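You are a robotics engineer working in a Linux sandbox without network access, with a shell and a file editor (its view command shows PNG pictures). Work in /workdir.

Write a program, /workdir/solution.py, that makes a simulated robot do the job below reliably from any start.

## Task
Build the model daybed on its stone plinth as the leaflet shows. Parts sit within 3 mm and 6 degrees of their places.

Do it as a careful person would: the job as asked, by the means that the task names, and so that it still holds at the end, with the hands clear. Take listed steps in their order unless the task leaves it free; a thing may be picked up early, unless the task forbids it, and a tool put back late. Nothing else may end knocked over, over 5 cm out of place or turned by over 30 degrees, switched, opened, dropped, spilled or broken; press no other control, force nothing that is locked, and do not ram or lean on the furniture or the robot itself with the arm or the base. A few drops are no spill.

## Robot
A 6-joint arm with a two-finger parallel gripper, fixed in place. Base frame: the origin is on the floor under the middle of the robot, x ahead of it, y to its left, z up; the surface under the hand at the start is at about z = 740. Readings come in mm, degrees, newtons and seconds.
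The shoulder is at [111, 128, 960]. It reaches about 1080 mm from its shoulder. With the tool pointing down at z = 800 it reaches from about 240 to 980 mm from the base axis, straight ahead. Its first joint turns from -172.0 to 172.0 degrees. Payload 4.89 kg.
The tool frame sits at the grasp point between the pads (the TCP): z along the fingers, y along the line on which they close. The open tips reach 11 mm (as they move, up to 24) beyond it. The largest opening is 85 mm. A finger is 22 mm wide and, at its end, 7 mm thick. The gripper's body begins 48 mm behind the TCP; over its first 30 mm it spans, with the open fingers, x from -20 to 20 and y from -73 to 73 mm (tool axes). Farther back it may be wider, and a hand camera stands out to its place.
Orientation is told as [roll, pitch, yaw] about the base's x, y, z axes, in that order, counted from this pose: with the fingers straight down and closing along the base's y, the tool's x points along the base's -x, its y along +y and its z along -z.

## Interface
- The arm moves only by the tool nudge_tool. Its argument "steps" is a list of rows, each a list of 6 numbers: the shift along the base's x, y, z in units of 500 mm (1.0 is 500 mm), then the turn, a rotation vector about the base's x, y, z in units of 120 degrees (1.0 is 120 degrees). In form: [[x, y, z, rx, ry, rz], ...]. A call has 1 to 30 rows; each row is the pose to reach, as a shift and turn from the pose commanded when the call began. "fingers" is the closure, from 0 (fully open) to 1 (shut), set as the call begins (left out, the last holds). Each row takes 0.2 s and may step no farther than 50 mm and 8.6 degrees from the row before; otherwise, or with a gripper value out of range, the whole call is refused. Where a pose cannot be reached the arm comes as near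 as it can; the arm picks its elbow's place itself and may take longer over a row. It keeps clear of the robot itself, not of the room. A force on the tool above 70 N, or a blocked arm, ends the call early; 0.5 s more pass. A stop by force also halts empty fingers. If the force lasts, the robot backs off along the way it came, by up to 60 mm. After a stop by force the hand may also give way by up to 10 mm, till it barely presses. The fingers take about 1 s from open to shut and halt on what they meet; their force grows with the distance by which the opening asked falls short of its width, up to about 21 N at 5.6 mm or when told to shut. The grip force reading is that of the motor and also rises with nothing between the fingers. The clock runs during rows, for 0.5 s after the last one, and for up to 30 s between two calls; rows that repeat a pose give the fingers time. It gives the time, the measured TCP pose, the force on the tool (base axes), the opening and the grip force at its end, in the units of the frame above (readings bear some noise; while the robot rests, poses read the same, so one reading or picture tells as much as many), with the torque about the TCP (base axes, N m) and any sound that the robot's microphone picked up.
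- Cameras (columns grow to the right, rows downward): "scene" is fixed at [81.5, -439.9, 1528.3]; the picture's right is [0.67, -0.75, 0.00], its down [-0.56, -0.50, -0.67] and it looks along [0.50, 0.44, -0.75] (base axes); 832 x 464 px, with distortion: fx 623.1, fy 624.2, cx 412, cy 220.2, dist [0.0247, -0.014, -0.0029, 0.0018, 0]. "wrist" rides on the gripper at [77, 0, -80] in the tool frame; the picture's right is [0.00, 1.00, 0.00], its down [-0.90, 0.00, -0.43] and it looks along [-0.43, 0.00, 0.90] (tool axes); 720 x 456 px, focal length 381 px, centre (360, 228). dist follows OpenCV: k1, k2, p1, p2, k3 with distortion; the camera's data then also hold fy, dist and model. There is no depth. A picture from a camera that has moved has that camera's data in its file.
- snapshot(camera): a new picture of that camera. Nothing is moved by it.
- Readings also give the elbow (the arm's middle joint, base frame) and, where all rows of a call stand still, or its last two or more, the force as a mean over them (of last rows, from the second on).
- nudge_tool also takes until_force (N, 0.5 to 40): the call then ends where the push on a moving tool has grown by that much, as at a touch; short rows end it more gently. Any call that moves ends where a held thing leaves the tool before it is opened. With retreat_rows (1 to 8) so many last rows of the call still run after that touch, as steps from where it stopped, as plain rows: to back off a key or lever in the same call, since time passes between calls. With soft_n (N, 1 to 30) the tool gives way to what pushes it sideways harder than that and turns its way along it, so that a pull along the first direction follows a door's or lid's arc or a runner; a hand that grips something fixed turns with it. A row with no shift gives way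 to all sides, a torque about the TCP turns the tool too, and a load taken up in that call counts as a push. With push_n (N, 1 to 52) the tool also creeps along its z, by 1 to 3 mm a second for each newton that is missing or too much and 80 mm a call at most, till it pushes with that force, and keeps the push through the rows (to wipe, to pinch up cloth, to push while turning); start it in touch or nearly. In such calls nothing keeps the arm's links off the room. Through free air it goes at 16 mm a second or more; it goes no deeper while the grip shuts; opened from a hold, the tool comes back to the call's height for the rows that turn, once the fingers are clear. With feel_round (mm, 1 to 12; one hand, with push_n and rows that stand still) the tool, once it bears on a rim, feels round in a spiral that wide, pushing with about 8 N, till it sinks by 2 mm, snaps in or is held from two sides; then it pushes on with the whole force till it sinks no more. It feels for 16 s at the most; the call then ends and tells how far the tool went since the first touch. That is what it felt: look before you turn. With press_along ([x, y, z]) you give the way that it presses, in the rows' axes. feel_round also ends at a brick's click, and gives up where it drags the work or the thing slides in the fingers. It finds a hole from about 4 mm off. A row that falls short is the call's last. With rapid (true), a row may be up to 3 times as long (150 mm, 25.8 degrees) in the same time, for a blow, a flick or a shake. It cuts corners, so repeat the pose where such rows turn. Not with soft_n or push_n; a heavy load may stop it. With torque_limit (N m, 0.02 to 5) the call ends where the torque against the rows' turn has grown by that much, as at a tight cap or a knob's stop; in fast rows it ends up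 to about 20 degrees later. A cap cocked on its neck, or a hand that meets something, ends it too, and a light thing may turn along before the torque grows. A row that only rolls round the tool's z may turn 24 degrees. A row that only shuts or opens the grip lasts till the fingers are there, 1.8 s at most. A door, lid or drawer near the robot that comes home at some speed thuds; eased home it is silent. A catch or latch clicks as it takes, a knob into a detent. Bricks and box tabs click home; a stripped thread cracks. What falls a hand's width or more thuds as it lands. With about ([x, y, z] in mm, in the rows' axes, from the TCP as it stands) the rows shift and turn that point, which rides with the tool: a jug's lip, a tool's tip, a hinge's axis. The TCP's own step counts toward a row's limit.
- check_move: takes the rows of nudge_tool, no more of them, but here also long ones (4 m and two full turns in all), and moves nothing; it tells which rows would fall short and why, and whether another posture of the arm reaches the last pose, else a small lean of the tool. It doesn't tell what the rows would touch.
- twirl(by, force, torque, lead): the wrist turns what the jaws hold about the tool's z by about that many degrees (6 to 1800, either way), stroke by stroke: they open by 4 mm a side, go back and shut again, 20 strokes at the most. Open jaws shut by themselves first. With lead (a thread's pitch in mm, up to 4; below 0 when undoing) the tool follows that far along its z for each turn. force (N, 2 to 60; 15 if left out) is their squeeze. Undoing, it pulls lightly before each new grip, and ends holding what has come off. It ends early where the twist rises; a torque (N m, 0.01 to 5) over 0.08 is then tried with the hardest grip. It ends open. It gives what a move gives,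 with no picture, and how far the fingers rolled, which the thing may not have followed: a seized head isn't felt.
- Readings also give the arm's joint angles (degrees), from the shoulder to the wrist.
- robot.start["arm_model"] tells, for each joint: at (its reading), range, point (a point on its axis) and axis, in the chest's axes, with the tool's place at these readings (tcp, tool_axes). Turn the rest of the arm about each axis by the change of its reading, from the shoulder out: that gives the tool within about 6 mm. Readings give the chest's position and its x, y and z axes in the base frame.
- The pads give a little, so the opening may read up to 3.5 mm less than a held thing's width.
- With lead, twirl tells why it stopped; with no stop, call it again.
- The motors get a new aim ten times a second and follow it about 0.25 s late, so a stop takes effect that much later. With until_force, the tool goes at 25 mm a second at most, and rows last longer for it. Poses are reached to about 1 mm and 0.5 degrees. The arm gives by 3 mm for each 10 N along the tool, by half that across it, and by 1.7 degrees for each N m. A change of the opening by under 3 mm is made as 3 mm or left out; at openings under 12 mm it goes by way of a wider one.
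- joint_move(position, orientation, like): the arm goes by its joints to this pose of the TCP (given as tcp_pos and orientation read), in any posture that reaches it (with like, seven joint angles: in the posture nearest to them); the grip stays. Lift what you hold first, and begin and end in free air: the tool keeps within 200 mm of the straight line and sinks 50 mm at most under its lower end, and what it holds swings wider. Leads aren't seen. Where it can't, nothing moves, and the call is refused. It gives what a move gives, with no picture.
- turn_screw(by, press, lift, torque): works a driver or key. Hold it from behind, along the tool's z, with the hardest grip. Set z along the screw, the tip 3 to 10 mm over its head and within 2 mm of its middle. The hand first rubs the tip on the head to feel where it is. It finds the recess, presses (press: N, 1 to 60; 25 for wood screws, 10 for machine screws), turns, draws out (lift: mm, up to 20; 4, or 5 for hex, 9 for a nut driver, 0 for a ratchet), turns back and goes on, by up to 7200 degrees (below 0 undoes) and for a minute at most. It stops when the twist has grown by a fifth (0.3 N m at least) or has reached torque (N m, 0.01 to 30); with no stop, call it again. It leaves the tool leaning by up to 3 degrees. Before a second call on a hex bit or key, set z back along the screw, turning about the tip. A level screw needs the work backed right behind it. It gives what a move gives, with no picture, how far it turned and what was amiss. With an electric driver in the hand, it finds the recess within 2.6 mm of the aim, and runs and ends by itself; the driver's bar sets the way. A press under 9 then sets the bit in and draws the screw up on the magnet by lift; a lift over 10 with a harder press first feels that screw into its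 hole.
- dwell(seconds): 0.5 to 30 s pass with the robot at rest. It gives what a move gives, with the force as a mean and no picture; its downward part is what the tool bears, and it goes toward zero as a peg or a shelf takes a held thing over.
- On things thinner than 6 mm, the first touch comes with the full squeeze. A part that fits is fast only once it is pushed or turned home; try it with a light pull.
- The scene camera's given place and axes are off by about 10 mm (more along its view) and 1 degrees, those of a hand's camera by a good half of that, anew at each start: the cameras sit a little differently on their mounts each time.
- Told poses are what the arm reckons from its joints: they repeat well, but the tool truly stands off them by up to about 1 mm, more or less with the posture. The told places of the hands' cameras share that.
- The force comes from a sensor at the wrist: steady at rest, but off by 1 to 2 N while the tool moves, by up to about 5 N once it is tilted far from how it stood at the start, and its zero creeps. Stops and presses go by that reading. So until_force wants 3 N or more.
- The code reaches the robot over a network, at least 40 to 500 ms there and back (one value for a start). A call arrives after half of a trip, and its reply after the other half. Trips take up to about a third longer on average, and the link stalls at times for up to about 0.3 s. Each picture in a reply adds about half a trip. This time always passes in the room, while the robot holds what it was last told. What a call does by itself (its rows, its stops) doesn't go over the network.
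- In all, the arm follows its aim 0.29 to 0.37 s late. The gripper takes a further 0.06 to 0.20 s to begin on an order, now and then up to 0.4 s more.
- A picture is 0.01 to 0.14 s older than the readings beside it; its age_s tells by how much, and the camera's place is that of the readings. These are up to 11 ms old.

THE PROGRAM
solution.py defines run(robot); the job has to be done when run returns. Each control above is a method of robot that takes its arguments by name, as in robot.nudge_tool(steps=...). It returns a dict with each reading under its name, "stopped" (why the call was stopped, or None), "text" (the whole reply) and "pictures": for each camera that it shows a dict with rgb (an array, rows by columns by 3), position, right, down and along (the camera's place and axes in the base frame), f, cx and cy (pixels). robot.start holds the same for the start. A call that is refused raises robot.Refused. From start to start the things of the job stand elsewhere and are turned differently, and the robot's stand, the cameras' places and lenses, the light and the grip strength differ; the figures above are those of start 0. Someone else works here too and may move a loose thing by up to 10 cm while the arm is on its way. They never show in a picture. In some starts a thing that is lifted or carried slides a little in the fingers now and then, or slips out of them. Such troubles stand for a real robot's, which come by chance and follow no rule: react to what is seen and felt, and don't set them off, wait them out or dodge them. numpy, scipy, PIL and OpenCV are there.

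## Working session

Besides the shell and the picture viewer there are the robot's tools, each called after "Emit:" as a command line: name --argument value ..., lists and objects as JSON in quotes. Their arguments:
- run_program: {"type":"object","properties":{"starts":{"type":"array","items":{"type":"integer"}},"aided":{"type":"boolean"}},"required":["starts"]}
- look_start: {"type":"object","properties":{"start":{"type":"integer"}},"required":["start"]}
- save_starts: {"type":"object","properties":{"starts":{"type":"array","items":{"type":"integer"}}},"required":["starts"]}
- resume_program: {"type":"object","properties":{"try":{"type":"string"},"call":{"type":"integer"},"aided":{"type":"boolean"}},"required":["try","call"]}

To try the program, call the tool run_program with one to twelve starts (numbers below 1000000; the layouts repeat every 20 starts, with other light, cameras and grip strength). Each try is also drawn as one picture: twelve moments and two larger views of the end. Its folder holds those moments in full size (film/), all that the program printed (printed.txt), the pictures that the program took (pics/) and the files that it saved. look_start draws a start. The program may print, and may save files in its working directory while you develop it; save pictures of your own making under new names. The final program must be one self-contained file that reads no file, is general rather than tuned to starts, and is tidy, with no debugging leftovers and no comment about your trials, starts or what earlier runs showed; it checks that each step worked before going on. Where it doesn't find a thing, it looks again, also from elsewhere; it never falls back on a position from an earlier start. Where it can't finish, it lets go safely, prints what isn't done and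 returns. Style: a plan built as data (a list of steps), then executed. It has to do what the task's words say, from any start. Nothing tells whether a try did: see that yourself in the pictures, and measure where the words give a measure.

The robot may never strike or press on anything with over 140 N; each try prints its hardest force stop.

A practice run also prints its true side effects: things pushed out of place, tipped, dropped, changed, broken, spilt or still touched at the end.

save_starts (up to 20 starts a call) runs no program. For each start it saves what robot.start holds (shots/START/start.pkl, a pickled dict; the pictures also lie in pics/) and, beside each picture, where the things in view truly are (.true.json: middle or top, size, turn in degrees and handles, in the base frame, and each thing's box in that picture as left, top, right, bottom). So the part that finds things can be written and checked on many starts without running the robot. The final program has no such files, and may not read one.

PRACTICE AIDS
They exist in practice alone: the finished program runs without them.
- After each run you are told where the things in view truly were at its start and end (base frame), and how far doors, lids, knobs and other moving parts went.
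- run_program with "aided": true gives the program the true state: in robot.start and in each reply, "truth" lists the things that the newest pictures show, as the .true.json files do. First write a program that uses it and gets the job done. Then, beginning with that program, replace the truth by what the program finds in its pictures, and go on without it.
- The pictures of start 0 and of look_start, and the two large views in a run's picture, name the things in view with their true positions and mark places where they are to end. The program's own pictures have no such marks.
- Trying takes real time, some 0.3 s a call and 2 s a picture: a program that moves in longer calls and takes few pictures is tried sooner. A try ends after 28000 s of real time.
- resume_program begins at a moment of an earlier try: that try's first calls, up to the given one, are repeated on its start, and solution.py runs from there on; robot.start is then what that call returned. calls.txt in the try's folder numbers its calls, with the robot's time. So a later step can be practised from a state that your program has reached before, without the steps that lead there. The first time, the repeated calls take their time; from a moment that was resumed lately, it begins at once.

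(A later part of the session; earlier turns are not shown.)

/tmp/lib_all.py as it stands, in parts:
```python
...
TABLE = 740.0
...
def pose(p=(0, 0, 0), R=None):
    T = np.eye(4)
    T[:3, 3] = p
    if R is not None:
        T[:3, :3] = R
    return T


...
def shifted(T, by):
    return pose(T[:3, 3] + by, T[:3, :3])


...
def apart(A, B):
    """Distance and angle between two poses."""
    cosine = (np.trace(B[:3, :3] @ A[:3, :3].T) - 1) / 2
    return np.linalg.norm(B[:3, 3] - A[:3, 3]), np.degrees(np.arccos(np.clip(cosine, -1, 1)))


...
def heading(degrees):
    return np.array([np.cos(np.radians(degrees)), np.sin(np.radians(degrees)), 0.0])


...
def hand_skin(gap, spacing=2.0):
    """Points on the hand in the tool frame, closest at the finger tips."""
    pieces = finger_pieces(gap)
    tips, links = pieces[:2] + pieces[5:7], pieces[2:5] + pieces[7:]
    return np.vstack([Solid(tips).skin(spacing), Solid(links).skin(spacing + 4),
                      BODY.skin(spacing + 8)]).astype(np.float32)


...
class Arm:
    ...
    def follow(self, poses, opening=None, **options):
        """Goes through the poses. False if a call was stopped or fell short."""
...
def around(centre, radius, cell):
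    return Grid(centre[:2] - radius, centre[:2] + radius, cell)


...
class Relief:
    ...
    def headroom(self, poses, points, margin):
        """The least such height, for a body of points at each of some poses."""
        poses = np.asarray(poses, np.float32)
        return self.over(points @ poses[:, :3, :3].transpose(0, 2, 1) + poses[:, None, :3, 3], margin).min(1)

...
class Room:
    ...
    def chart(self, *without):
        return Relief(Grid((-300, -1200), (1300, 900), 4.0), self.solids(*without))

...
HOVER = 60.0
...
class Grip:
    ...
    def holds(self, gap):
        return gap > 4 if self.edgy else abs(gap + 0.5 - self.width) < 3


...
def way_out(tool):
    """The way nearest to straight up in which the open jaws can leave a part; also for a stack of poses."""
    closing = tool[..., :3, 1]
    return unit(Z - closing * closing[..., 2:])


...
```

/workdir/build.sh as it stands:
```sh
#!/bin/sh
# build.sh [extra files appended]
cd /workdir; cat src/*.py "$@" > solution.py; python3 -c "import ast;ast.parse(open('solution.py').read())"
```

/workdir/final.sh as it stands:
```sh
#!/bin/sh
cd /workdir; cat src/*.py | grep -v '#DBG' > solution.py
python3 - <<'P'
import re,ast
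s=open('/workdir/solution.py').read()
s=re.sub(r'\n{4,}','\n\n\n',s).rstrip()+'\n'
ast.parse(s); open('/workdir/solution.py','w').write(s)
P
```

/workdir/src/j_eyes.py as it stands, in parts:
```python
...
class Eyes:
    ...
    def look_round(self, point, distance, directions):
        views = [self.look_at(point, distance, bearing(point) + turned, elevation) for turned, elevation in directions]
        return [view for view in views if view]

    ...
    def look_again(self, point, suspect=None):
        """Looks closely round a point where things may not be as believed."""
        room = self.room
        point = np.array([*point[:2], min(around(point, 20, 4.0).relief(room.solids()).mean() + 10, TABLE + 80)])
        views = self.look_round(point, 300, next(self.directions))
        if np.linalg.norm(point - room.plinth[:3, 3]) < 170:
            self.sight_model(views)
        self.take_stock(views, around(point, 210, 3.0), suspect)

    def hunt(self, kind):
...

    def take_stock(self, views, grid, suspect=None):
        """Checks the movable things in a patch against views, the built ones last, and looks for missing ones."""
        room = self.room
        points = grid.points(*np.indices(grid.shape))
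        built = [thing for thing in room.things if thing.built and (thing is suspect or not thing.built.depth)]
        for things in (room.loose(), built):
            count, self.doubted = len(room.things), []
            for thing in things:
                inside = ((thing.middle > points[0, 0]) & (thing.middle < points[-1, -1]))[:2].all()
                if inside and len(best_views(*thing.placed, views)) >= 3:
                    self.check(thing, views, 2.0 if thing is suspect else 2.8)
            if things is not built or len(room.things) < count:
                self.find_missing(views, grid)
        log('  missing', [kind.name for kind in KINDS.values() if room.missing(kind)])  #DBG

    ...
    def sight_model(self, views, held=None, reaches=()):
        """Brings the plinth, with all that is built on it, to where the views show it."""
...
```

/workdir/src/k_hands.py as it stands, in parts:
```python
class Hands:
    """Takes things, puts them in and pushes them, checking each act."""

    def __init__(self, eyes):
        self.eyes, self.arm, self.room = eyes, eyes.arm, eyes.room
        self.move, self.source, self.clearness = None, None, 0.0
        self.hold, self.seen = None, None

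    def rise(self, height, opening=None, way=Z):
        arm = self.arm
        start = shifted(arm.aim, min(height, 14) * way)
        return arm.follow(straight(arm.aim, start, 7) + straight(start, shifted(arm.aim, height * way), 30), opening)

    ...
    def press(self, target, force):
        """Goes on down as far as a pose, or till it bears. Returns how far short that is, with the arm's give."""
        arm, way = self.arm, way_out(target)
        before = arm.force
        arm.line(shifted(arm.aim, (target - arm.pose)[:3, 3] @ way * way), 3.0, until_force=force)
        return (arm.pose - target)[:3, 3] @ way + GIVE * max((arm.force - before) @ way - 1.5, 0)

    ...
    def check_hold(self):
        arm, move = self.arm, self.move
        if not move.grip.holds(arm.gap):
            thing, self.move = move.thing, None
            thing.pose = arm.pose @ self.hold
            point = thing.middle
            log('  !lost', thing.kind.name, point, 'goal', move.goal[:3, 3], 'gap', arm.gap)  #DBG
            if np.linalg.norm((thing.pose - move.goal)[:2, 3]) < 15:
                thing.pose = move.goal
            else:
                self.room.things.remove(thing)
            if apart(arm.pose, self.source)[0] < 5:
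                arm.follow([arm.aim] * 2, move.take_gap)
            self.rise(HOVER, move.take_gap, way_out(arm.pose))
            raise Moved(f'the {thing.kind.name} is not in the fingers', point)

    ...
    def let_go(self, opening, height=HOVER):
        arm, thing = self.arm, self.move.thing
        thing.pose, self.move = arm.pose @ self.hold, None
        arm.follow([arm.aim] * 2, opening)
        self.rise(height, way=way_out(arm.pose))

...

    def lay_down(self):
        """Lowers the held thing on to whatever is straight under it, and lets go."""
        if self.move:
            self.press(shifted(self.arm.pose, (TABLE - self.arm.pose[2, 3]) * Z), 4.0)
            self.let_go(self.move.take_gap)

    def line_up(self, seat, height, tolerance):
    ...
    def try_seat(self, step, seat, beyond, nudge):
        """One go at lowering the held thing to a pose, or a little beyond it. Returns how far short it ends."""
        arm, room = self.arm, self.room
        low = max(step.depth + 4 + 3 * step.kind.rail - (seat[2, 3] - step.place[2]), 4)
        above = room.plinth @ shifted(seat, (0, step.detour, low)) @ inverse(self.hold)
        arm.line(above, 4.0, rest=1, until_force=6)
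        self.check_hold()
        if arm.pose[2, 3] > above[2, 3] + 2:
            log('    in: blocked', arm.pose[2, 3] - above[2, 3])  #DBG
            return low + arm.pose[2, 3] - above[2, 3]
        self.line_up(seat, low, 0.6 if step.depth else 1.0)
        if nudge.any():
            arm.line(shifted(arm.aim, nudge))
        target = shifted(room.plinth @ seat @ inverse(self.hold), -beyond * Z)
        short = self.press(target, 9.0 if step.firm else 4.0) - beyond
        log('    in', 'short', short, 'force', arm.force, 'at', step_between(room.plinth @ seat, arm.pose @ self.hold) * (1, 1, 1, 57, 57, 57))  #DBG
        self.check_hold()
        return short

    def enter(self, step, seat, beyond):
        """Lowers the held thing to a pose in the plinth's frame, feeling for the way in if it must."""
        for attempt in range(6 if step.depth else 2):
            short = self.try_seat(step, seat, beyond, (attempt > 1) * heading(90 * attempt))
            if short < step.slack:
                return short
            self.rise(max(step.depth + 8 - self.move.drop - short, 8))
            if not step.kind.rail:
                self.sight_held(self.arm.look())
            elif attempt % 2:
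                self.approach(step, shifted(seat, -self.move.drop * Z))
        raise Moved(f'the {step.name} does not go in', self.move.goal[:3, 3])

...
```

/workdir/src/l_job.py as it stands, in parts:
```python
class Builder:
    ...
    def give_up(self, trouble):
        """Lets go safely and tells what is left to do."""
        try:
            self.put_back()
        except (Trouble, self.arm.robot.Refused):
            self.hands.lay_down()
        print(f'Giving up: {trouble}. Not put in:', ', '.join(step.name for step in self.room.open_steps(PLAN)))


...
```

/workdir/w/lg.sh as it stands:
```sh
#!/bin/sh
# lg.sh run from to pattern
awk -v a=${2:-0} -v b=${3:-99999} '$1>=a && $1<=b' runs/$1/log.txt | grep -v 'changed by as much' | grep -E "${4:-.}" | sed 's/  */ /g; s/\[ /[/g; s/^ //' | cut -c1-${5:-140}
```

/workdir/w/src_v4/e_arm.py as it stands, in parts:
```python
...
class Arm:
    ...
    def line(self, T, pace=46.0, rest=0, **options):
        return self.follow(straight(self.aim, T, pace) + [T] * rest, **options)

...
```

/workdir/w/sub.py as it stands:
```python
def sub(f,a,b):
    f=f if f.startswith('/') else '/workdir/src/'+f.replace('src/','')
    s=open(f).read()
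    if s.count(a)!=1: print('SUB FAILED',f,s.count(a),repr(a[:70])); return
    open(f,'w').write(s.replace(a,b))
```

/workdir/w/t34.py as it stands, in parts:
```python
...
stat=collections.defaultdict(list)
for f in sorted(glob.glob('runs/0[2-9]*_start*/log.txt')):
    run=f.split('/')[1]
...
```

```bash
cd /workdir && cp -r src w/src_v5 && python3 - <<'E'
import sys; sys.path.insert(0,'w')
from sub import sub
sub('src/k_hands.py','''class Hands:
''','''# Offsets along and across a part by which the way into its seat is felt for, one go after another.
NUDGES = [(0, 0), (0, 0), (-2, 0), (2, 0), (0, -1.2), (0, 1.2)]


class Hands:
''')
sub('src/k_hands.py','''        if nudge.any():
            arm.line(shifted(arm.aim, nudge))
''','''        if any(nudge):
            arm.line(shifted(arm.aim, (room.plinth @ seat)[:3, :2] @ nudge), until_force=4)
''')
sub('src/k_hands.py','''        for attempt in range(6 if step.depth else 2):
            short = self.try_seat(step, seat, beyond, (attempt > 1) * heading(90 * attempt))
''','''        for attempt, nudge in enumerate(NUDGES if step.depth else NUDGES[:2]):
            short = self.try_seat(step, seat, beyond, nudge)
''')
sub('src/j_eyes.py','''        views = self.look_round(point, 300, next(self.directions))
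        if np.linalg.norm(point - room.plinth[:3, 3]) < 170:
            self.sight_model(views)
        self.take_stock(views, around(point, 210, 3.0), suspect)
''','''        views, built = self.look_round(point, 300, next(self.directions)), []
        if np.linalg.norm(point - room.plinth[:3, 3]) < 170:
            self.sight_model(views)
            built = [thing for thing in room.things if thing.built and (thing is suspect or not thing.built.depth)]
        self.take_stock(views, around(point, 210, 3.0), built, suspect)
''')
sub('src/j_eyes.py','''    def take_stock(self, views, grid, suspect=None):
        """Checks the movable things in a patch against views, the built ones last, and looks for missing ones."""
        room = self.room
        points = grid.points(*np.indices(grid.shape))
        built = [thing for thing in room.things if thing.built and (thing is suspect or not thing.built.depth)]
''','''    def take_stock(self, views, grid, built=(), suspect=None):
        """Checks the loose things in a patch against views, then some built ones, and looks for missing ones."""
        room = self.room
        points = grid.points(*np.indices(grid.shape))
''')
E
cat src/e_arm.py | sed -n 60,151p
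```

```text
def leaning(axis):
    """The shortest turn from straight down to this tool axis."""
    normal = np.cross(-Z, axis)
    return rotation(unit(normal) * np.arctan2(np.linalg.norm(normal), -axis[2]))


def yaw_of(T):
    return bearing((leaning(T[:3, 2]).T @ T[:3, :3] @ DOWN)[:, 0])


def upright(p, yaw, tilt=0.0):
    """A tool pose whose camera looks toward the yaw; a tilt leans the fingers that way too."""
    return pose(p, turn(Z, yaw) @ turn(Y, -tilt) @ DOWN)


def straight(A, B, pace=46.0, swing=7.8):
    step = step_between(A, B)
    n = int(np.ceil(max(np.linalg.norm(step[:3]) / pace, np.degrees(np.linalg.norm(step[3:])) / swing, 1)))
    return [stepped(A, step * (i + 1) / n) for i in range(n)]


class Arm:
    """Sends poses to the robot and keeps its last readings."""

    def __init__(self, robot):
        self.robot, self.kin = robot, Kinematics(robot.start)
        self.read(robot.start)
        self.aim, self.opening = self.pose, self.gap
        self.camera = Camera(table_chroma(robot.start['pictures']['wrist']['rgb']))
        self.biases = []

    def read(self, reply):
        self.reply, self.gap = reply, reply['finger_gap']
        self.force = np.array(reply.get('mean force', reply['force']), float)
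        R = Rotation.from_euler('xyz', reply['orientation'], degrees=True).as_matrix() @ DOWN
        self.pose = pose(reply['tcp_pos'], R)

    def follow(self, poses, opening=None, **options):
        """Goes through the poses. False if a call was stopped or fell short."""
        if opening is not None:
            self.opening = float(np.clip(opening, 0, 85.3))
            options['fingers'] = 1 - self.opening / 85.3
        for first in range(0, len(poses), 30):
            batch = poses[first:first + 30]
            steps = [step_between(self.aim, T) for T in batch]
            rows = [[*map(float, s[:3] / 500), *map(float, np.degrees(s[3:]) / 120)] for s in steps]
            self.read(self.robot.nudge_tool(steps=rows, **options))
            self.aim = batch[-1]
            distance, angle = apart(self.pose, self.aim)
            if self.reply['stopped'] or distance > 4 + GIVE * np.linalg.norm(self.force) or angle > 2:
                if 'until_force' not in options: log('  !short', distance, angle, self.reply['text'][-200:])  #DBG
                self.aim = self.pose
                return False
        return True

    def line(self, T, pace=46.0, rest=0, **options):
        return self.follow(straight(self.aim, T, pace) + [T] * rest, **options)

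    def swing(self, A, B):
        """Poses on an arc round the robot from A to B; the wrist rolls the way that its joint allows."""
        rolls = self.kin.solve(np.array([A, B]))[0]
        first, last = yaw_of(A), yaw_of(B)
        last += 360 * np.round((first + np.diff(rolls[:, 0] - rolls[:, 5])[0] - last) / 360)
        lean = np.degrees(np.arccos(np.clip(A[:3, 2] @ B[:3, 2], -1, 1)))
        a, b = (np.array([np.hypot(*T[:2, 3]), bearing(T[:3, 3]), T[2, 3]]) for T in (A, B))
        length = np.linalg.norm((b - a) * (1, np.radians(max(a[0], b[0])), 1))
        n = int(np.ceil(max(length / 46, np.hypot(last - first, 1.2 * lean) / 7.0, 1)))
        poses = []
        for t in np.arange(1, n + 1) / n:
            axis, (radius, angle, height) = unit(A[:3, 2] * (1 - t) + B[:3, 2] * t), a + t * (b - a)
            poses.append(pose(radius * heading(angle) + height * Z,
                              leaning(axis) @ turn(Z, first + t * (last - first)) @ DOWN))
        return [T for pair in zip([A] + poses, poses) for T in straight(*pair, 48, 8.3)]

    def look(self):
        """A picture from the hand. Its told place is brought into the frame of the tool's readings."""
        view = View(self.robot.snapshot(camera='wrist')['pictures']['wrist'], self.camera, self.gap)
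        bias = view.tool[:3, 3] - self.pose[:3, 3]
        self.biases.append(bias)
        view.told = shifted(view.told, -(bias + np.mean(self.biases[-25:], axis=0)) / 2)
        view.mask_hand()
        return view


def aimed(point, distance, azimuth, elevation, seat=np.eye(4)):
    """The tool pose at which the camera looks at a point."""
    T = upright((0, 0, 0), azimuth, 90 - elevation - 25.46)
    camera = T @ MOUNT @ seat
    return shifted(T, point - distance * camera[:3, 2] - camera[:3, 3])
```

```bash
cd /workdir && w/lg.sh 039_start138 0 9999 'STEP|park|lost|PRINT|found|combed|shove|took|set down' 150 | sed -n 14,70p
```

```text
98.3 #028 found cushion [465.01 -584.19 746.65] 29 tilt 0 0.81
98.3 #028 found cushion [403.86 -899.19 746.65] 128 tilt 0 0.68
98.3 #028 found leg [248.9 -502.73 770.5 ] 32 tilt 0 0.89
98.3 #028 found leg [296.91 -732.25 772.62] 55 tilt 0 0.89
98.3 #028 found leg [493.9 -799.83 776.25] 152 tilt 0 0.89
98.3 #028 found leg [311.68 -586.69 766.89] -124 tilt 45 0.71
98.3 #028 STEP leg (-104.00 -45.00 6) from [249. -503. 771.] cost 0.1 w18 tip[4, 0, 19] tilt 0/0 gaps 36/30 drop 0.0
139.2 #029 took short 0.29 error [0.81 -0.34 0.3 ] gap 17.90 force [-0.37 0.29 0.64]
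155.7 #033 STEP leg (-104.00 45.00 6) from [297. -732. 773.] cost 0.1 w18 tip[4, 0, 19] tilt 0/0 gaps 36/30 drop 0.0
169.7 #034 took short 0.38 error [0.32 -0.32 0.48] gap 17.90 force [0.06 -0.29 0.6 ]
185.4 #038 STEP leg (104.00 -45.00 6) from [494. -800. 776.] cost 0.7 w18 tip[0, 0, 24] tilt 10/10 gaps 36/30 drop 0.0
196.6 #039 took short 0.11 error [0.68 0.53 0.09] gap 17.90 force [0.01 0. 0.23]
213.1 #043 STEP leg (104.00 45.00 6) from [312. -587. 767.] cost 1.9 w18 tip[-4, 0, 19] tilt 25/20 gaps 36/30 drop 0.0
222.5 #044 took short 0.44 error [-0.1 -0.54 0.33] gap 17.90 force [0.54 -0.13 0.44]
236.4 #048 STEP short apron (-104.40 0 34) from [476. -747. 764.] cost 0.1 w18 tip[0, 0, 9] tilt 0/0 gaps 36/30 drop 0.0
246.9 #049 took short -0.24 error [0.45 -0.4 -0.33] gap 17.90 force [0.15 0.17 0.86]
265.1 #055 STEP short apron (104.40 0 34) from [183. -736. 753.] cost 1.9 w18 tip[-22, 0, 15] tilt 10/10 gaps 25/30 drop 0.0
276.3 #056 took short 0.17 error [-0.3 0.78 -1. ] gap 17.90 force [0. 0.35 1.13]
295.9 #060 STEP long apron (0 -45.60 34) from [589. -542. 756.] cost 0.5 w18 tip[40, 0, 15] tilt 0/0 gaps 36/30 drop 0.0
308.5 #061 took short 0.19 error [-0.07 -0.56 0.29] gap 17.90 force [0.13 -0.13 0.49]
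311.9 #062 !lost long apron [575.45 -530.37 856.62] goal [426.08 -383.73 775.97] gap 0.00
313.5 #062 PRINT Trying again: the long apron is not in the fingers
325.3 #066 found long apron [628. -535.51 763.53] 41 tilt 71 0.69
325.3 #066 found long apron [624.86 -576.73 756. ] 45 tilt 0 0.68
325.3 #066 STEP long apron (0 -45.60 34) None
325.3 #066 park long apron from [628. -536. 764.] cost 2.3 w6 tip[4, 5, 19] tilt 10/11 gaps 24/18 drop 0
361.2 #067 took short 0.29 error [0.09 0.21 0.29] gap 5.30 force [0.24 -0.13 0.7 ]
371.3 #069 set down [0.26 -0.74 1.63] [0.1 0.2 1.3]
385.3 #073 STEP long apron (0 -45.60 34) from [625. -577. 756.] cost 0.5 w18 tip[40, 0, 15] tilt 0/0 gaps 36/30 drop 0.0
393.1 #074 PRINT Trying again: the long apron lies a little differently
393.1 #074 STEP long apron (0 -45.60 34) from [623. -579. 756.] cost 0.5 w18 tip[40, 0, 15] tilt 0/0 gaps 36/30 drop 0.0
399.4 #075 took short -0.09 error [-0.21 0.46 0.01] gap 17.90 force [0.28 -0.27 0.44]
414.3 #079 STEP long apron (0 45.60 34) None
414.3 #079 park long apron from [130. -513. 748.] cost 2.9 w24 tip[19, -5, 10] tilt 1/21 gaps 42/36 drop 0
425.7 #080 took short 0.34 error [0.81 -3.12 7.23] gap 6.40 force [1.3 -2.67 10.26]
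425.7 #080 !lost long apron [130.44 -516.54 747.9 ] goal [596.05 -549.08 759.77] gap 6.40
429.8 #080 PRINT Trying again: the long apron is not in the fingers
441.1 #084 found long apron [128.67 -508.09 748.02] 13 tilt 71 0.99
441.1 #084 STEP long apron (0 45.60 34) None
441.1 #084 park long apron from [129. -508. 748.] cost 2.9 w24 tip[-19, -5, 10] tilt 0/21 gaps 42/36 drop 0
451.6 #085 took short -0.44 error [0.01 0.59 0.16] gap 23.20 force [0.65 -0.69 1.65]
457.5 #086 !lost long apron [586.57 -539.24 821.79] goal [596.05 -549.08 759.77] gap 5.30
459.0 #086 PRINT Trying again: the long apron is not in the fingers
474.8 #090 found long apron [574. -528.03 755.58] 36 tilt 2 0.76
474.8 #090 STEP long apron (0 45.60 34) from [574. -528. 756.] cost 0.5 w18 tip[40, 0, 11] tilt 2/0 gaps 36/30 drop 0.0
487.8 #091 took short 0.23 error [-0.3 -0.54 0.42] gap 17.90 force [0.1 -0.84 0.91]
509.7 #098 STEP seat frame (0 0 56) from [684. -319. 748.] cost 0.2 w14 tip[0, 0, 2] tilt 0/0 gaps 32/26 drop 0.0
522.1 #099 took short 0.07 error [-0.07 0.74 -0.03] gap 14.00 force [0.22 -0.43 0.49]
536.8 #103 STEP yellow pad (0 -19.30 64) from [737. -217. 748.] cost 0.4 w37 tip[30, 0, 6] tilt 0/0 gaps 55/49 drop 0.0
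546.6 #104 took short -0.00 error [-0.11 0.24 -0. ] gap 36.80 force [0.56 -0.39 0.36]
584.6 #109 STEP red pad (0 18.60 64) None
584.6 #109 shove
601.3 #109 shoved [-32.19 -35.3 0.43] [1.4 0. 0.2]
616.2 #113 found red pad [770.69 -209.89 747.69] 137 tilt 0 0.65
616.2 #113 STEP red pad (0 18.60 64) from [771. -210. 748.] cost 2.8 w37 tip[30, 0, 8] tilt 0/0 gaps 55/49 drop 5.8
631.7 #114 took short -0.08 error [0.05 0.12 0.12] gap 36.80 force [0.43 -0.43 0.72]
683.6 #122 STEP bolster (-86 0 76) from [353. -802. 751.] cost 0.1 w16 tip[0, 0, 3] tilt 0/0 gaps 34/28 drop 0.0
```

```bash
cd /workdir && grep -H '!lost' runs/0[2-3]*_start*/log.txt | sed 's/  */ /g; s/runs\///; s/\/log.txt//' | awk '{g=$NF; if (g>1.5) print}' | cut -c1-150; echo; grep -h '!lost' runs/0[2-3]*_start*/log.txt | wc -l; sed -n 1,110p src/h_grip.py
```

```text
020_start10: 467.8 #097 !lost red pad [463.78 374.88 804.48] goal [519.68 161.83 804. ] gap 2.10
023_start5:1203.9 #185 !lost long apron [ 391.48 -479.84 798.91] goal [ 433.03 -480. 759.05] gap 5.90
027_start50: 662.9 #134 !lost cushion [ 661.81 -186.55 807.23] goal [ 400. -428. 740.] gap 28.40
028_start62: 930.0 #167 !lost cushion [575.58 241.05 845.98] goal [575.39 241.75 815.59] gap 14.00
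030_start106: 653.2 #124 !lost red pad [643.82 497.05 805.47] goal [692.67 147.01 803.53] gap 2.90
031_start112: 792.5 #124 !lost red pad [437.18 469.18 806.44] goal [664.2 179.32 804.75] gap 14.80
032_start119: 539.1 #115 !lost low table [389.1 7.32 811.57] goal [627.42 34.64 815.81] gap 54.00
032_start121: 605.6 #123 !lost low table [548.61 -40.16 889.02] goal [596.52 139.1 816.53] gap 22.40
032_start122: 422.9 #080 !lost short apron [384.6 143.92 811.53] goal [384. 144. 762.] gap 6.10
032_start124: 679.3 #110 !lost red pad [558.97 438.51 805.81] goal [594.68 95.02 805.38] gap 21.20
039_start138: 425.7 #080 !lost long apron [ 130.44 -516.54 747.9 ] goal [ 596.05 -549.08 759.77] gap 6.40
039_start138: 457.5 #086 !lost long apron [ 586.57 -539.24 821.79] goal [ 596.05 -549.08 759.77] gap 5.30

112
# ---------------------------------------------------------------- choosing a grip

HOVER = 60.0
STEEPEST = 62.0


@dataclass(eq=False)
class Grip:
    """The tool's pose in the frame of the part that it holds. In an `edgy` grip the part may swing round."""
    tool: np.ndarray
    width: float
    cost: float
    edgy: bool = False

    def holds(self, gap):
        return gap > 4 if self.edgy else abs(gap + 0.5 - self.width) < 3


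@dataclass
class Move:
    """A thing, the grip to take it by and the pose to leave it in; it is let go `drop` above that."""
    cost: float
    thing: Thing
    grip: Grip
    goal: np.ndarray
    take_gap: float
    leave_gap: float
    drop: float


@functools.cache
def grips_of(kind, rough):
    """The grips, rough or not, in which the pads get a fair hold of a part."""
    solid, grips = kind.solid, []
    centre = solid.skin(3.0).mean(0)
    for pinch in [pinch for pinch in kind.pinches if pinch.rough == rough]:
        axes = turn(X, pinch.roll).T
        closing, (other, up) = axes[pinch.axis], np.delete(axes, pinch.axis, axis=0)
        width = np.ptp(pinch.faces)
        pads = np.array([(x, y, tip_reach(width) - z) for y in both(width / 2 - 1.3)
                         for x in np.arange(-10, 11, 2.0) for z in np.arange(0.5, 30)])
        behind_tips = pads[:, 2] < tip_reach(width) - 2
        fingers = Solid(finger_pieces(round(width + 3))).skin(2.5)
        for lean, side in itertools.product(range(-180, 180, 10), (0, 180)):
            R = turn(closing, lean) @ np.array([np.cross(up, closing), closing, -up]).T @ turn(Z, side)
            for spot, height in itertools.product(pinch.spots, pinch.heights):
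                tool = pose(np.mean(pinch.faces) * closing + spot * other + height * up - tip_reach(width) * R[:, 2], R)
                touching = solid.distance(carry(tool, pads)) < 0
                area, deep = (part.reshape(2, -1).sum(1).min() for part in (touching, touching & behind_tips))
                if area >= 7 and deep >= 2 and solid.distance(carry(tool, fingers)).min() > 0.8:
                    lever = np.linalg.norm(np.cross(carry(tool, pads[touching]).mean(0) - centre, closing))
                    facing = 0.004 * spot * (other @ R[:, 0])
                    grips.append(Grip(tool, width, pinch.cost + 12 / area + lever / 100 - facing))
    return grips


def edgy_grips(thing, relief):
    """Grips on whatever edges a part offers as it lies, where friction will hold them."""
    solid, grips = thing.kind.solid, []
    points = carry(thing.pose, np.vstack([solid.skin(2.0), solid.edge_samples()[0]]))
    yaws = bearing(thing.pose[:3, :3] @ solid.lengthwise) + np.arange(0, 360, 45 if solid.radius < 45 else 90)
    for yaw, lean, roll in itertools.product(yaws, mirrored(0, 20, 40), mirrored(0, 10, 20, 35)):
        R = upright(np.zeros(3), yaw, lean)[:3, :3] @ turn(X, roll)
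        local = points @ R
        for x in np.arange(local[:, 0].min(), local[:, 0].max(), 9):
            strip = local[np.abs(local[:, 0] - x) < 11]
            for tip in strip[:, 2].min() + np.arange(4, min(np.ptp(strip[:, 2]) + 4, 36), 1.5):
                held = strip[strip[:, 2] < tip]
                low, high = held[:, 1].min(), held[:, 1].max()
                tips = np.array([(x + dx, y, tip) for dx in both(11) for y in (low - 7, low, high, high + 7)])
                if relief.over(tips @ R.T, 0).min() < 1 or high - low > 76:
                    break
                inner = held[(held[:, 2] < tip - 1.5) & (np.abs(held[:, 0] - x) < 9.5)]
                a, b = (inner[np.abs(inner[:, 1] - side) < 0.4][:, ::2] for side in (low, high))
                if len(a) and len(b) and high - low > 5:
                    askew = np.degrees(np.arctan2(np.linalg.norm(a[:, None] - b, axis=2).min(), high - low))
                    tool = pose(R @ (x, (low + high) / 2, tip - tip_reach(high - low)), R)
                    bite = tip - max(a[:, 1].min(), b[:, 1].min())
                    cost = askew / 15 + abs(x - local[:, 0].mean()) / 30 + 2 / bite
                    grips += [Grip(inverse(thing.pose) @ tool, high - low, cost, True)] * int(askew < 28)
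    return grips


def way_out(tool):
    """The way nearest to straight up in which the open jaws can leave a part; also for a stack of poses."""
    closing = tool[..., :3, 1]
    return unit(Z - closing * closing[..., 2:])


def reach_cost(kin, chart, tools, fine=False):
    """The cost of having the tool at these poses and over them; infinite where the arm can't.

    Upright tools with level jaws cost least. For `fine` work the camera has to look down from above.
    """
    tilt = np.degrees(np.arccos(np.clip(-tools[:, 2, 2], -1, 1)))
    allowed = (tilt < 36) & (tools[:, 2, 0] > -0.35) if fine else tilt < STEEPEST
    for rise in (0, HOVER + 15):
        lifted = tools.copy()
        lifted[:, :3, 3] += rise * way_out(tools)
        allowed &= kin.reaches(lifted, chart)
    q = kin.solve(lifted)[0]
    cost = ((tilt / 35) ** 2 + tilt / 50 + np.abs(tools[:, 2, 1])
            + ramp(-q[:, 2], -35, -12) + 0.4 * ramp(np.abs(q[:, 5]), 120, 169))
    return np.where(allowed, cost, np.inf)


def jaw_room(relief, solid, T, grip, spares):
    """The cheapest opening at which the hand can come down on a part or leave it: (cost, opening)."""
    tool = T @ grip.tool
    way = way_out(tool)
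```

```bash
cd /workdir && python3 - <<'E'
import sys; sys.path.insert(0,'w')
from sub import sub
sub('src/k_hands.py','''        arm, move = self.arm, self.move
        if not move.grip.holds(arm.gap):
            thing, self.move = move.thing, None
''','''        """What has turned in the fingers is laid down where it is, and like what has fallen it must be found anew."""
        arm, move = self.arm, self.move
        if not move.grip.holds(arm.gap):
            lifted, opening = apart(arm.pose, self.source)[0] > 5, max(move.take_gap, arm.gap + 6)
            if lifted and arm.gap > 4:
                self.sink()
            thing, self.move = move.thing, None
''')
sub('src/k_hands.py','''            if apart(arm.pose, self.source)[0] < 5:
                arm.follow([arm.aim] * 2, move.take_gap)
            self.rise(HOVER, move.take_gap, way_out(arm.pose))
''','''            if arm.gap > 4 or not lifted:
                arm.follow([arm.aim] * 2, opening)
            self.rise(HOVER, opening, way_out(arm.pose))
''')
sub('src/k_hands.py','''    def lay_down(self):
        """Lowers the held thing on to whatever is straight under it, and lets go."""
        if self.move:
            self.press(shifted(self.arm.pose, (TABLE - self.arm.pose[2, 3]) * Z), 4.0)
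            self.let_go(self.move.take_gap)
''','''    def sink(self):
        """Lowers the held thing on to whatever is under it, as far as the hand has room."""
        arm = self.arm
        hand = np.vstack([hand_skin(round(gap), 6.0) for gap in (arm.gap, self.move.take_gap)])
        free = self.room.chart(self.move.thing).headroom([arm.pose], hand, 6)[0]
        self.press(shifted(arm.pose, -max(free - 3, 0) * way_out(arm.pose)), 4.0)
''')
sub('src/l_job.py','''            self.hands.lay_down()
''','''            if self.hands.move:
                self.hands.sink()
                self.hands.let_go(self.hands.move.take_gap)
''')
E
grep -n "def headroom" -A16 src/b_solid.py; w/lg.sh 039_start139 0 9999 'STEP|park|lost|PRINT|found|combed|shove|took|set down' 150 | awk '/STEP cushion/{p=1} p' | head -40
```

```text
627.8 #112 STEP cushion (-50 0 76) from [470. -199. 747.] cost 0.1 w36 tip[0, 0, 3] tilt 0/0 gaps 54/48 drop 0.0
639.7 #113 took short 0.31 error [-0.11 -0.46 0.41] gap 35.60 force [1.31 -1.4 0.21]
657.2 #117 STEP cushion (50 0 76) None
657.2 #117 park cushion from [956. -234. 747.] cost 2.4 w41 tip[-4, 4, 7] tilt 10/10 gaps 59/53 drop 0
676.2 #118 took short 0.15 error [-0.86 0.19 6.94] gap 21.20 force [-2.17 -1.73 6.55]
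677.5 #118 !lost cushion [957.72 -232.49 765.95] goal [492. -336. 740.] gap 0.00
679.3 #118 PRINT Trying again: the cushion is not in the fingers
692.9 #122 found cushion [969.02 -227.94 746.65] -18 tilt 0 0.51
692.9 #122 STEP cushion (50 0 76) None
692.9 #122 park cushion from [969. -228. 747.] cost 2.9 w35 tip[0, -1, 10] tilt 22/22 gaps 53/47 drop 0
705.3 #123 took short 0.23 error [0.18 -0.57 0.17] gap 33.60 force [1.44 -0.76 -0.79]
718.1 #125 set down [-0.19 0.36 0.57] [1.4 0.1 -0.8]
736.4 #129 STEP cushion (50 0 76) from [564. 264. 747.] cost 0.1 w36 tip[0, 0, 3] tilt 0/0 gaps 54/48 drop 0.0
747.8 #130 took short 0.05 error [-0.04 0.28 0.05] gap 35.60 force [0.66 0.05 -0.63]
762.8 #134 STEP backrest (0 47 58) from [856. 33. 764.] cost 0.3 w8 tip[45, 0, 24] tilt 0/0 gaps 26/20 drop 0.0
778.6 #135 took short 0.02 error [-0.21 0.33 0.12] gap 8.00 force [1.22 -1.19 -0.16]
815.1 #144 STEP armrest (-106 -5 58) from [604. -217. 760.] cost 2.5 w8 tip[0, 0, 30] tilt 0/0 gaps 26/20 drop 5.5
829.6 #145 took short 0.13 error [0.81 0.26 0.03] gap 8.00 force [0.92 -0.32 -0.97]
834.8 #146 !lost armrest [640.92 35.83 900.29] goal [622.42 140.38 796.59] gap 0.00
836.7 #146 PRINT Trying again: the armrest is not in the fingers
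850.2 #150 combed armrest [637.85 -62.43 839.76] 0 tilt 5 0.61
850.2 #150 STEP armrest (-106 -5 58) from [638. -62. 840.] cost 2.7 w8 tip[0, 0, 30] tilt 5/0 gaps 26/20 drop 5.5
872.3 #151 took short 0.22 error [-0.08 -0.06 0.33] gap 8.00 force [0.8 -1.3 0.11]
897.5 #157 STEP armrest (106 -5 58) from [605. -262. 760.] cost 2.5 w8 tip[0, 0, 30] tilt 0/0 gaps 26/20 drop 5.5
909.1 #158 took short 0.23 error [0.75 0.96 0.14] gap 8.00 force [0.93 -1.25 -1.1 ]
```

```bash
cd /workdir && w/lg.sh 039_start131 0 9999 'STEP|park|lost|PRINT|found|combed|shove|took|set down|confirm' 150 | awk '/STEP cushion/{p=1} p' | head -30
```

```text
572.1 #107 STEP cushion (-50 0 76) from [600. -282. 747.] cost 0.1 w36 tip[0, 0, 3] tilt 0/0 gaps 54/48 drop 0.0
582.6 #108 confirm [1.48 0.82 -0.04] 0.07 0.59
587.5 #108 took short 0.58 error [0.09 0.45 0.58] gap 35.60 force [-0.47 -0.09 0.79]
603.6 #112 STEP cushion (50 0 76) from [961. -309. 748.] cost 2.0 w36 tip[0, 0, 5] tilt 20/20 gaps 54/48 drop 0.0
608.7 #113 confirm [1.83 1.11 -0.02] 0.77 0.32
613.8 #113 took short 0.15 error [0.31 -0.14 -0.06] gap 35.60 force [-0.95 0.46 0.85]
618.0 #114 !lost cushion [901.94 -177.38 887.87] goal [710.71 48.57 815.58] gap 0.00
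619.8 #114 PRINT Trying again: the cushion is not in the fingers
632.7 #118 found cushion [949.04 -246.46 766.99] 22 tilt 0 0.71
632.7 #118 STEP cushion (50 0 76) from [949. -246. 767.] cost 0.9 w36 tip[-5, 0, 5] tilt 10/10 gaps 54/48 drop 0.0
636.1 #119 confirm [0.81 0.09 0. ] 0.25 0.63
641.3 #119 took short 0.25 error [-0.06 0.77 0.17] gap 36.00 force [-0.8 0.55 1.08]
643.0 #119 !lost cushion [949.53 -246.54 826.89] goal [710.71 48.57 815.58] gap 0.00
644.6 #119 PRINT Trying again: the cushion is not in the fingers
655.9 #123 found cushion [949.06 -284.68 746.65] 162 tilt 0 0.73
655.9 #123 STEP cushion (50 0 76) from [949. -285. 747.] cost 2.7 w36 tip[-5, 0, 3] tilt 10/10 gaps 43/48 drop 0.0
658.4 #124 confirm [-0.53 0.79 -0.01] 2.19 0.57
663.5 #124 took short 0.11 error [-0.11 0.02 0.23] gap 36.00 force [-0.59 0.49 1.32]
677.2 #128 STEP backrest (0 47 58) from [956. 33. 764.] cost 0.9 w8 tip[-45, 0, 29] tilt 0/0 gaps 26/20 drop 0.0
682.1 #129 confirm [-1.04 0.08 -0.06] 0.34 0.90
687.6 #129 took short 0.08 error [0.24 0.23 0.18] gap 8.10 force [-0.39 0.44 0.99]
726.4 #139 STEP armrest (-106 -5 58) from [703. -262. 760.] cost 2.5 w8 tip[0, 0, 28] tilt 0/0 gaps 26/20 drop 5.5
735.6 #140 confirm [1.06 0.49 -0.03] 0.27 0.89
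740.7 #140 took short 0.25 error [0.52 0.05 0.25] gap 8.10 force [-0.66 0.55 0.51]
799.3 #156 STEP armrest (106 -5 58) from [704. -216. 760.] cost 2.5 w8 tip[0, 0, 28] tilt 0/0 gaps 26/20 drop 5.5
804.9 #157 confirm [0.58 0.12 -0. ] 0.20 0.89
810.0 #157 took short 0.22 error [-0.2 0.12 0.22] gap 8.10 force [-0.54 0.23 0.97]
```

```bash
cd /workdir && grep -n "def headroom" -A12 src/*.py; ./final.sh; python3 w/lint.py; awk 'length>120' solution.py; ./build.sh w/dbg.py
```

```text
src/f_find.py:74:    def headroom(self, poses, points, margin):
src/f_find.py-75-        """The least such height, for a body of points at each of some poses."""
src/f_find.py-76-        poses = np.asarray(poses, np.float32)
src/f_find.py-77-        return self.over(points @ poses[:, :3, :3].transpose(0, 2, 1) + poses[:, None, :3, 3], margin).min(1)
src/f_find.py-78-
src/f_find.py-79-    def tightness(self, T, points):
src/f_find.py-80-        """The cost of bringing a body straight down to a pose; infinite if it would touch."""
src/f_find.py-81-        world = carry(T, points)
src/f_find.py-82-        return next((cost for margin, cost in ((6, 0), (3, 0.4), (1.2, 1.2))
src/f_find.py-83-                     if self.over(world, margin).min() > 1.0), np.inf)
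src/f_find.py-84-
src/f_find.py-85-
src/f_find.py-86-def spot_plinth(view):
```

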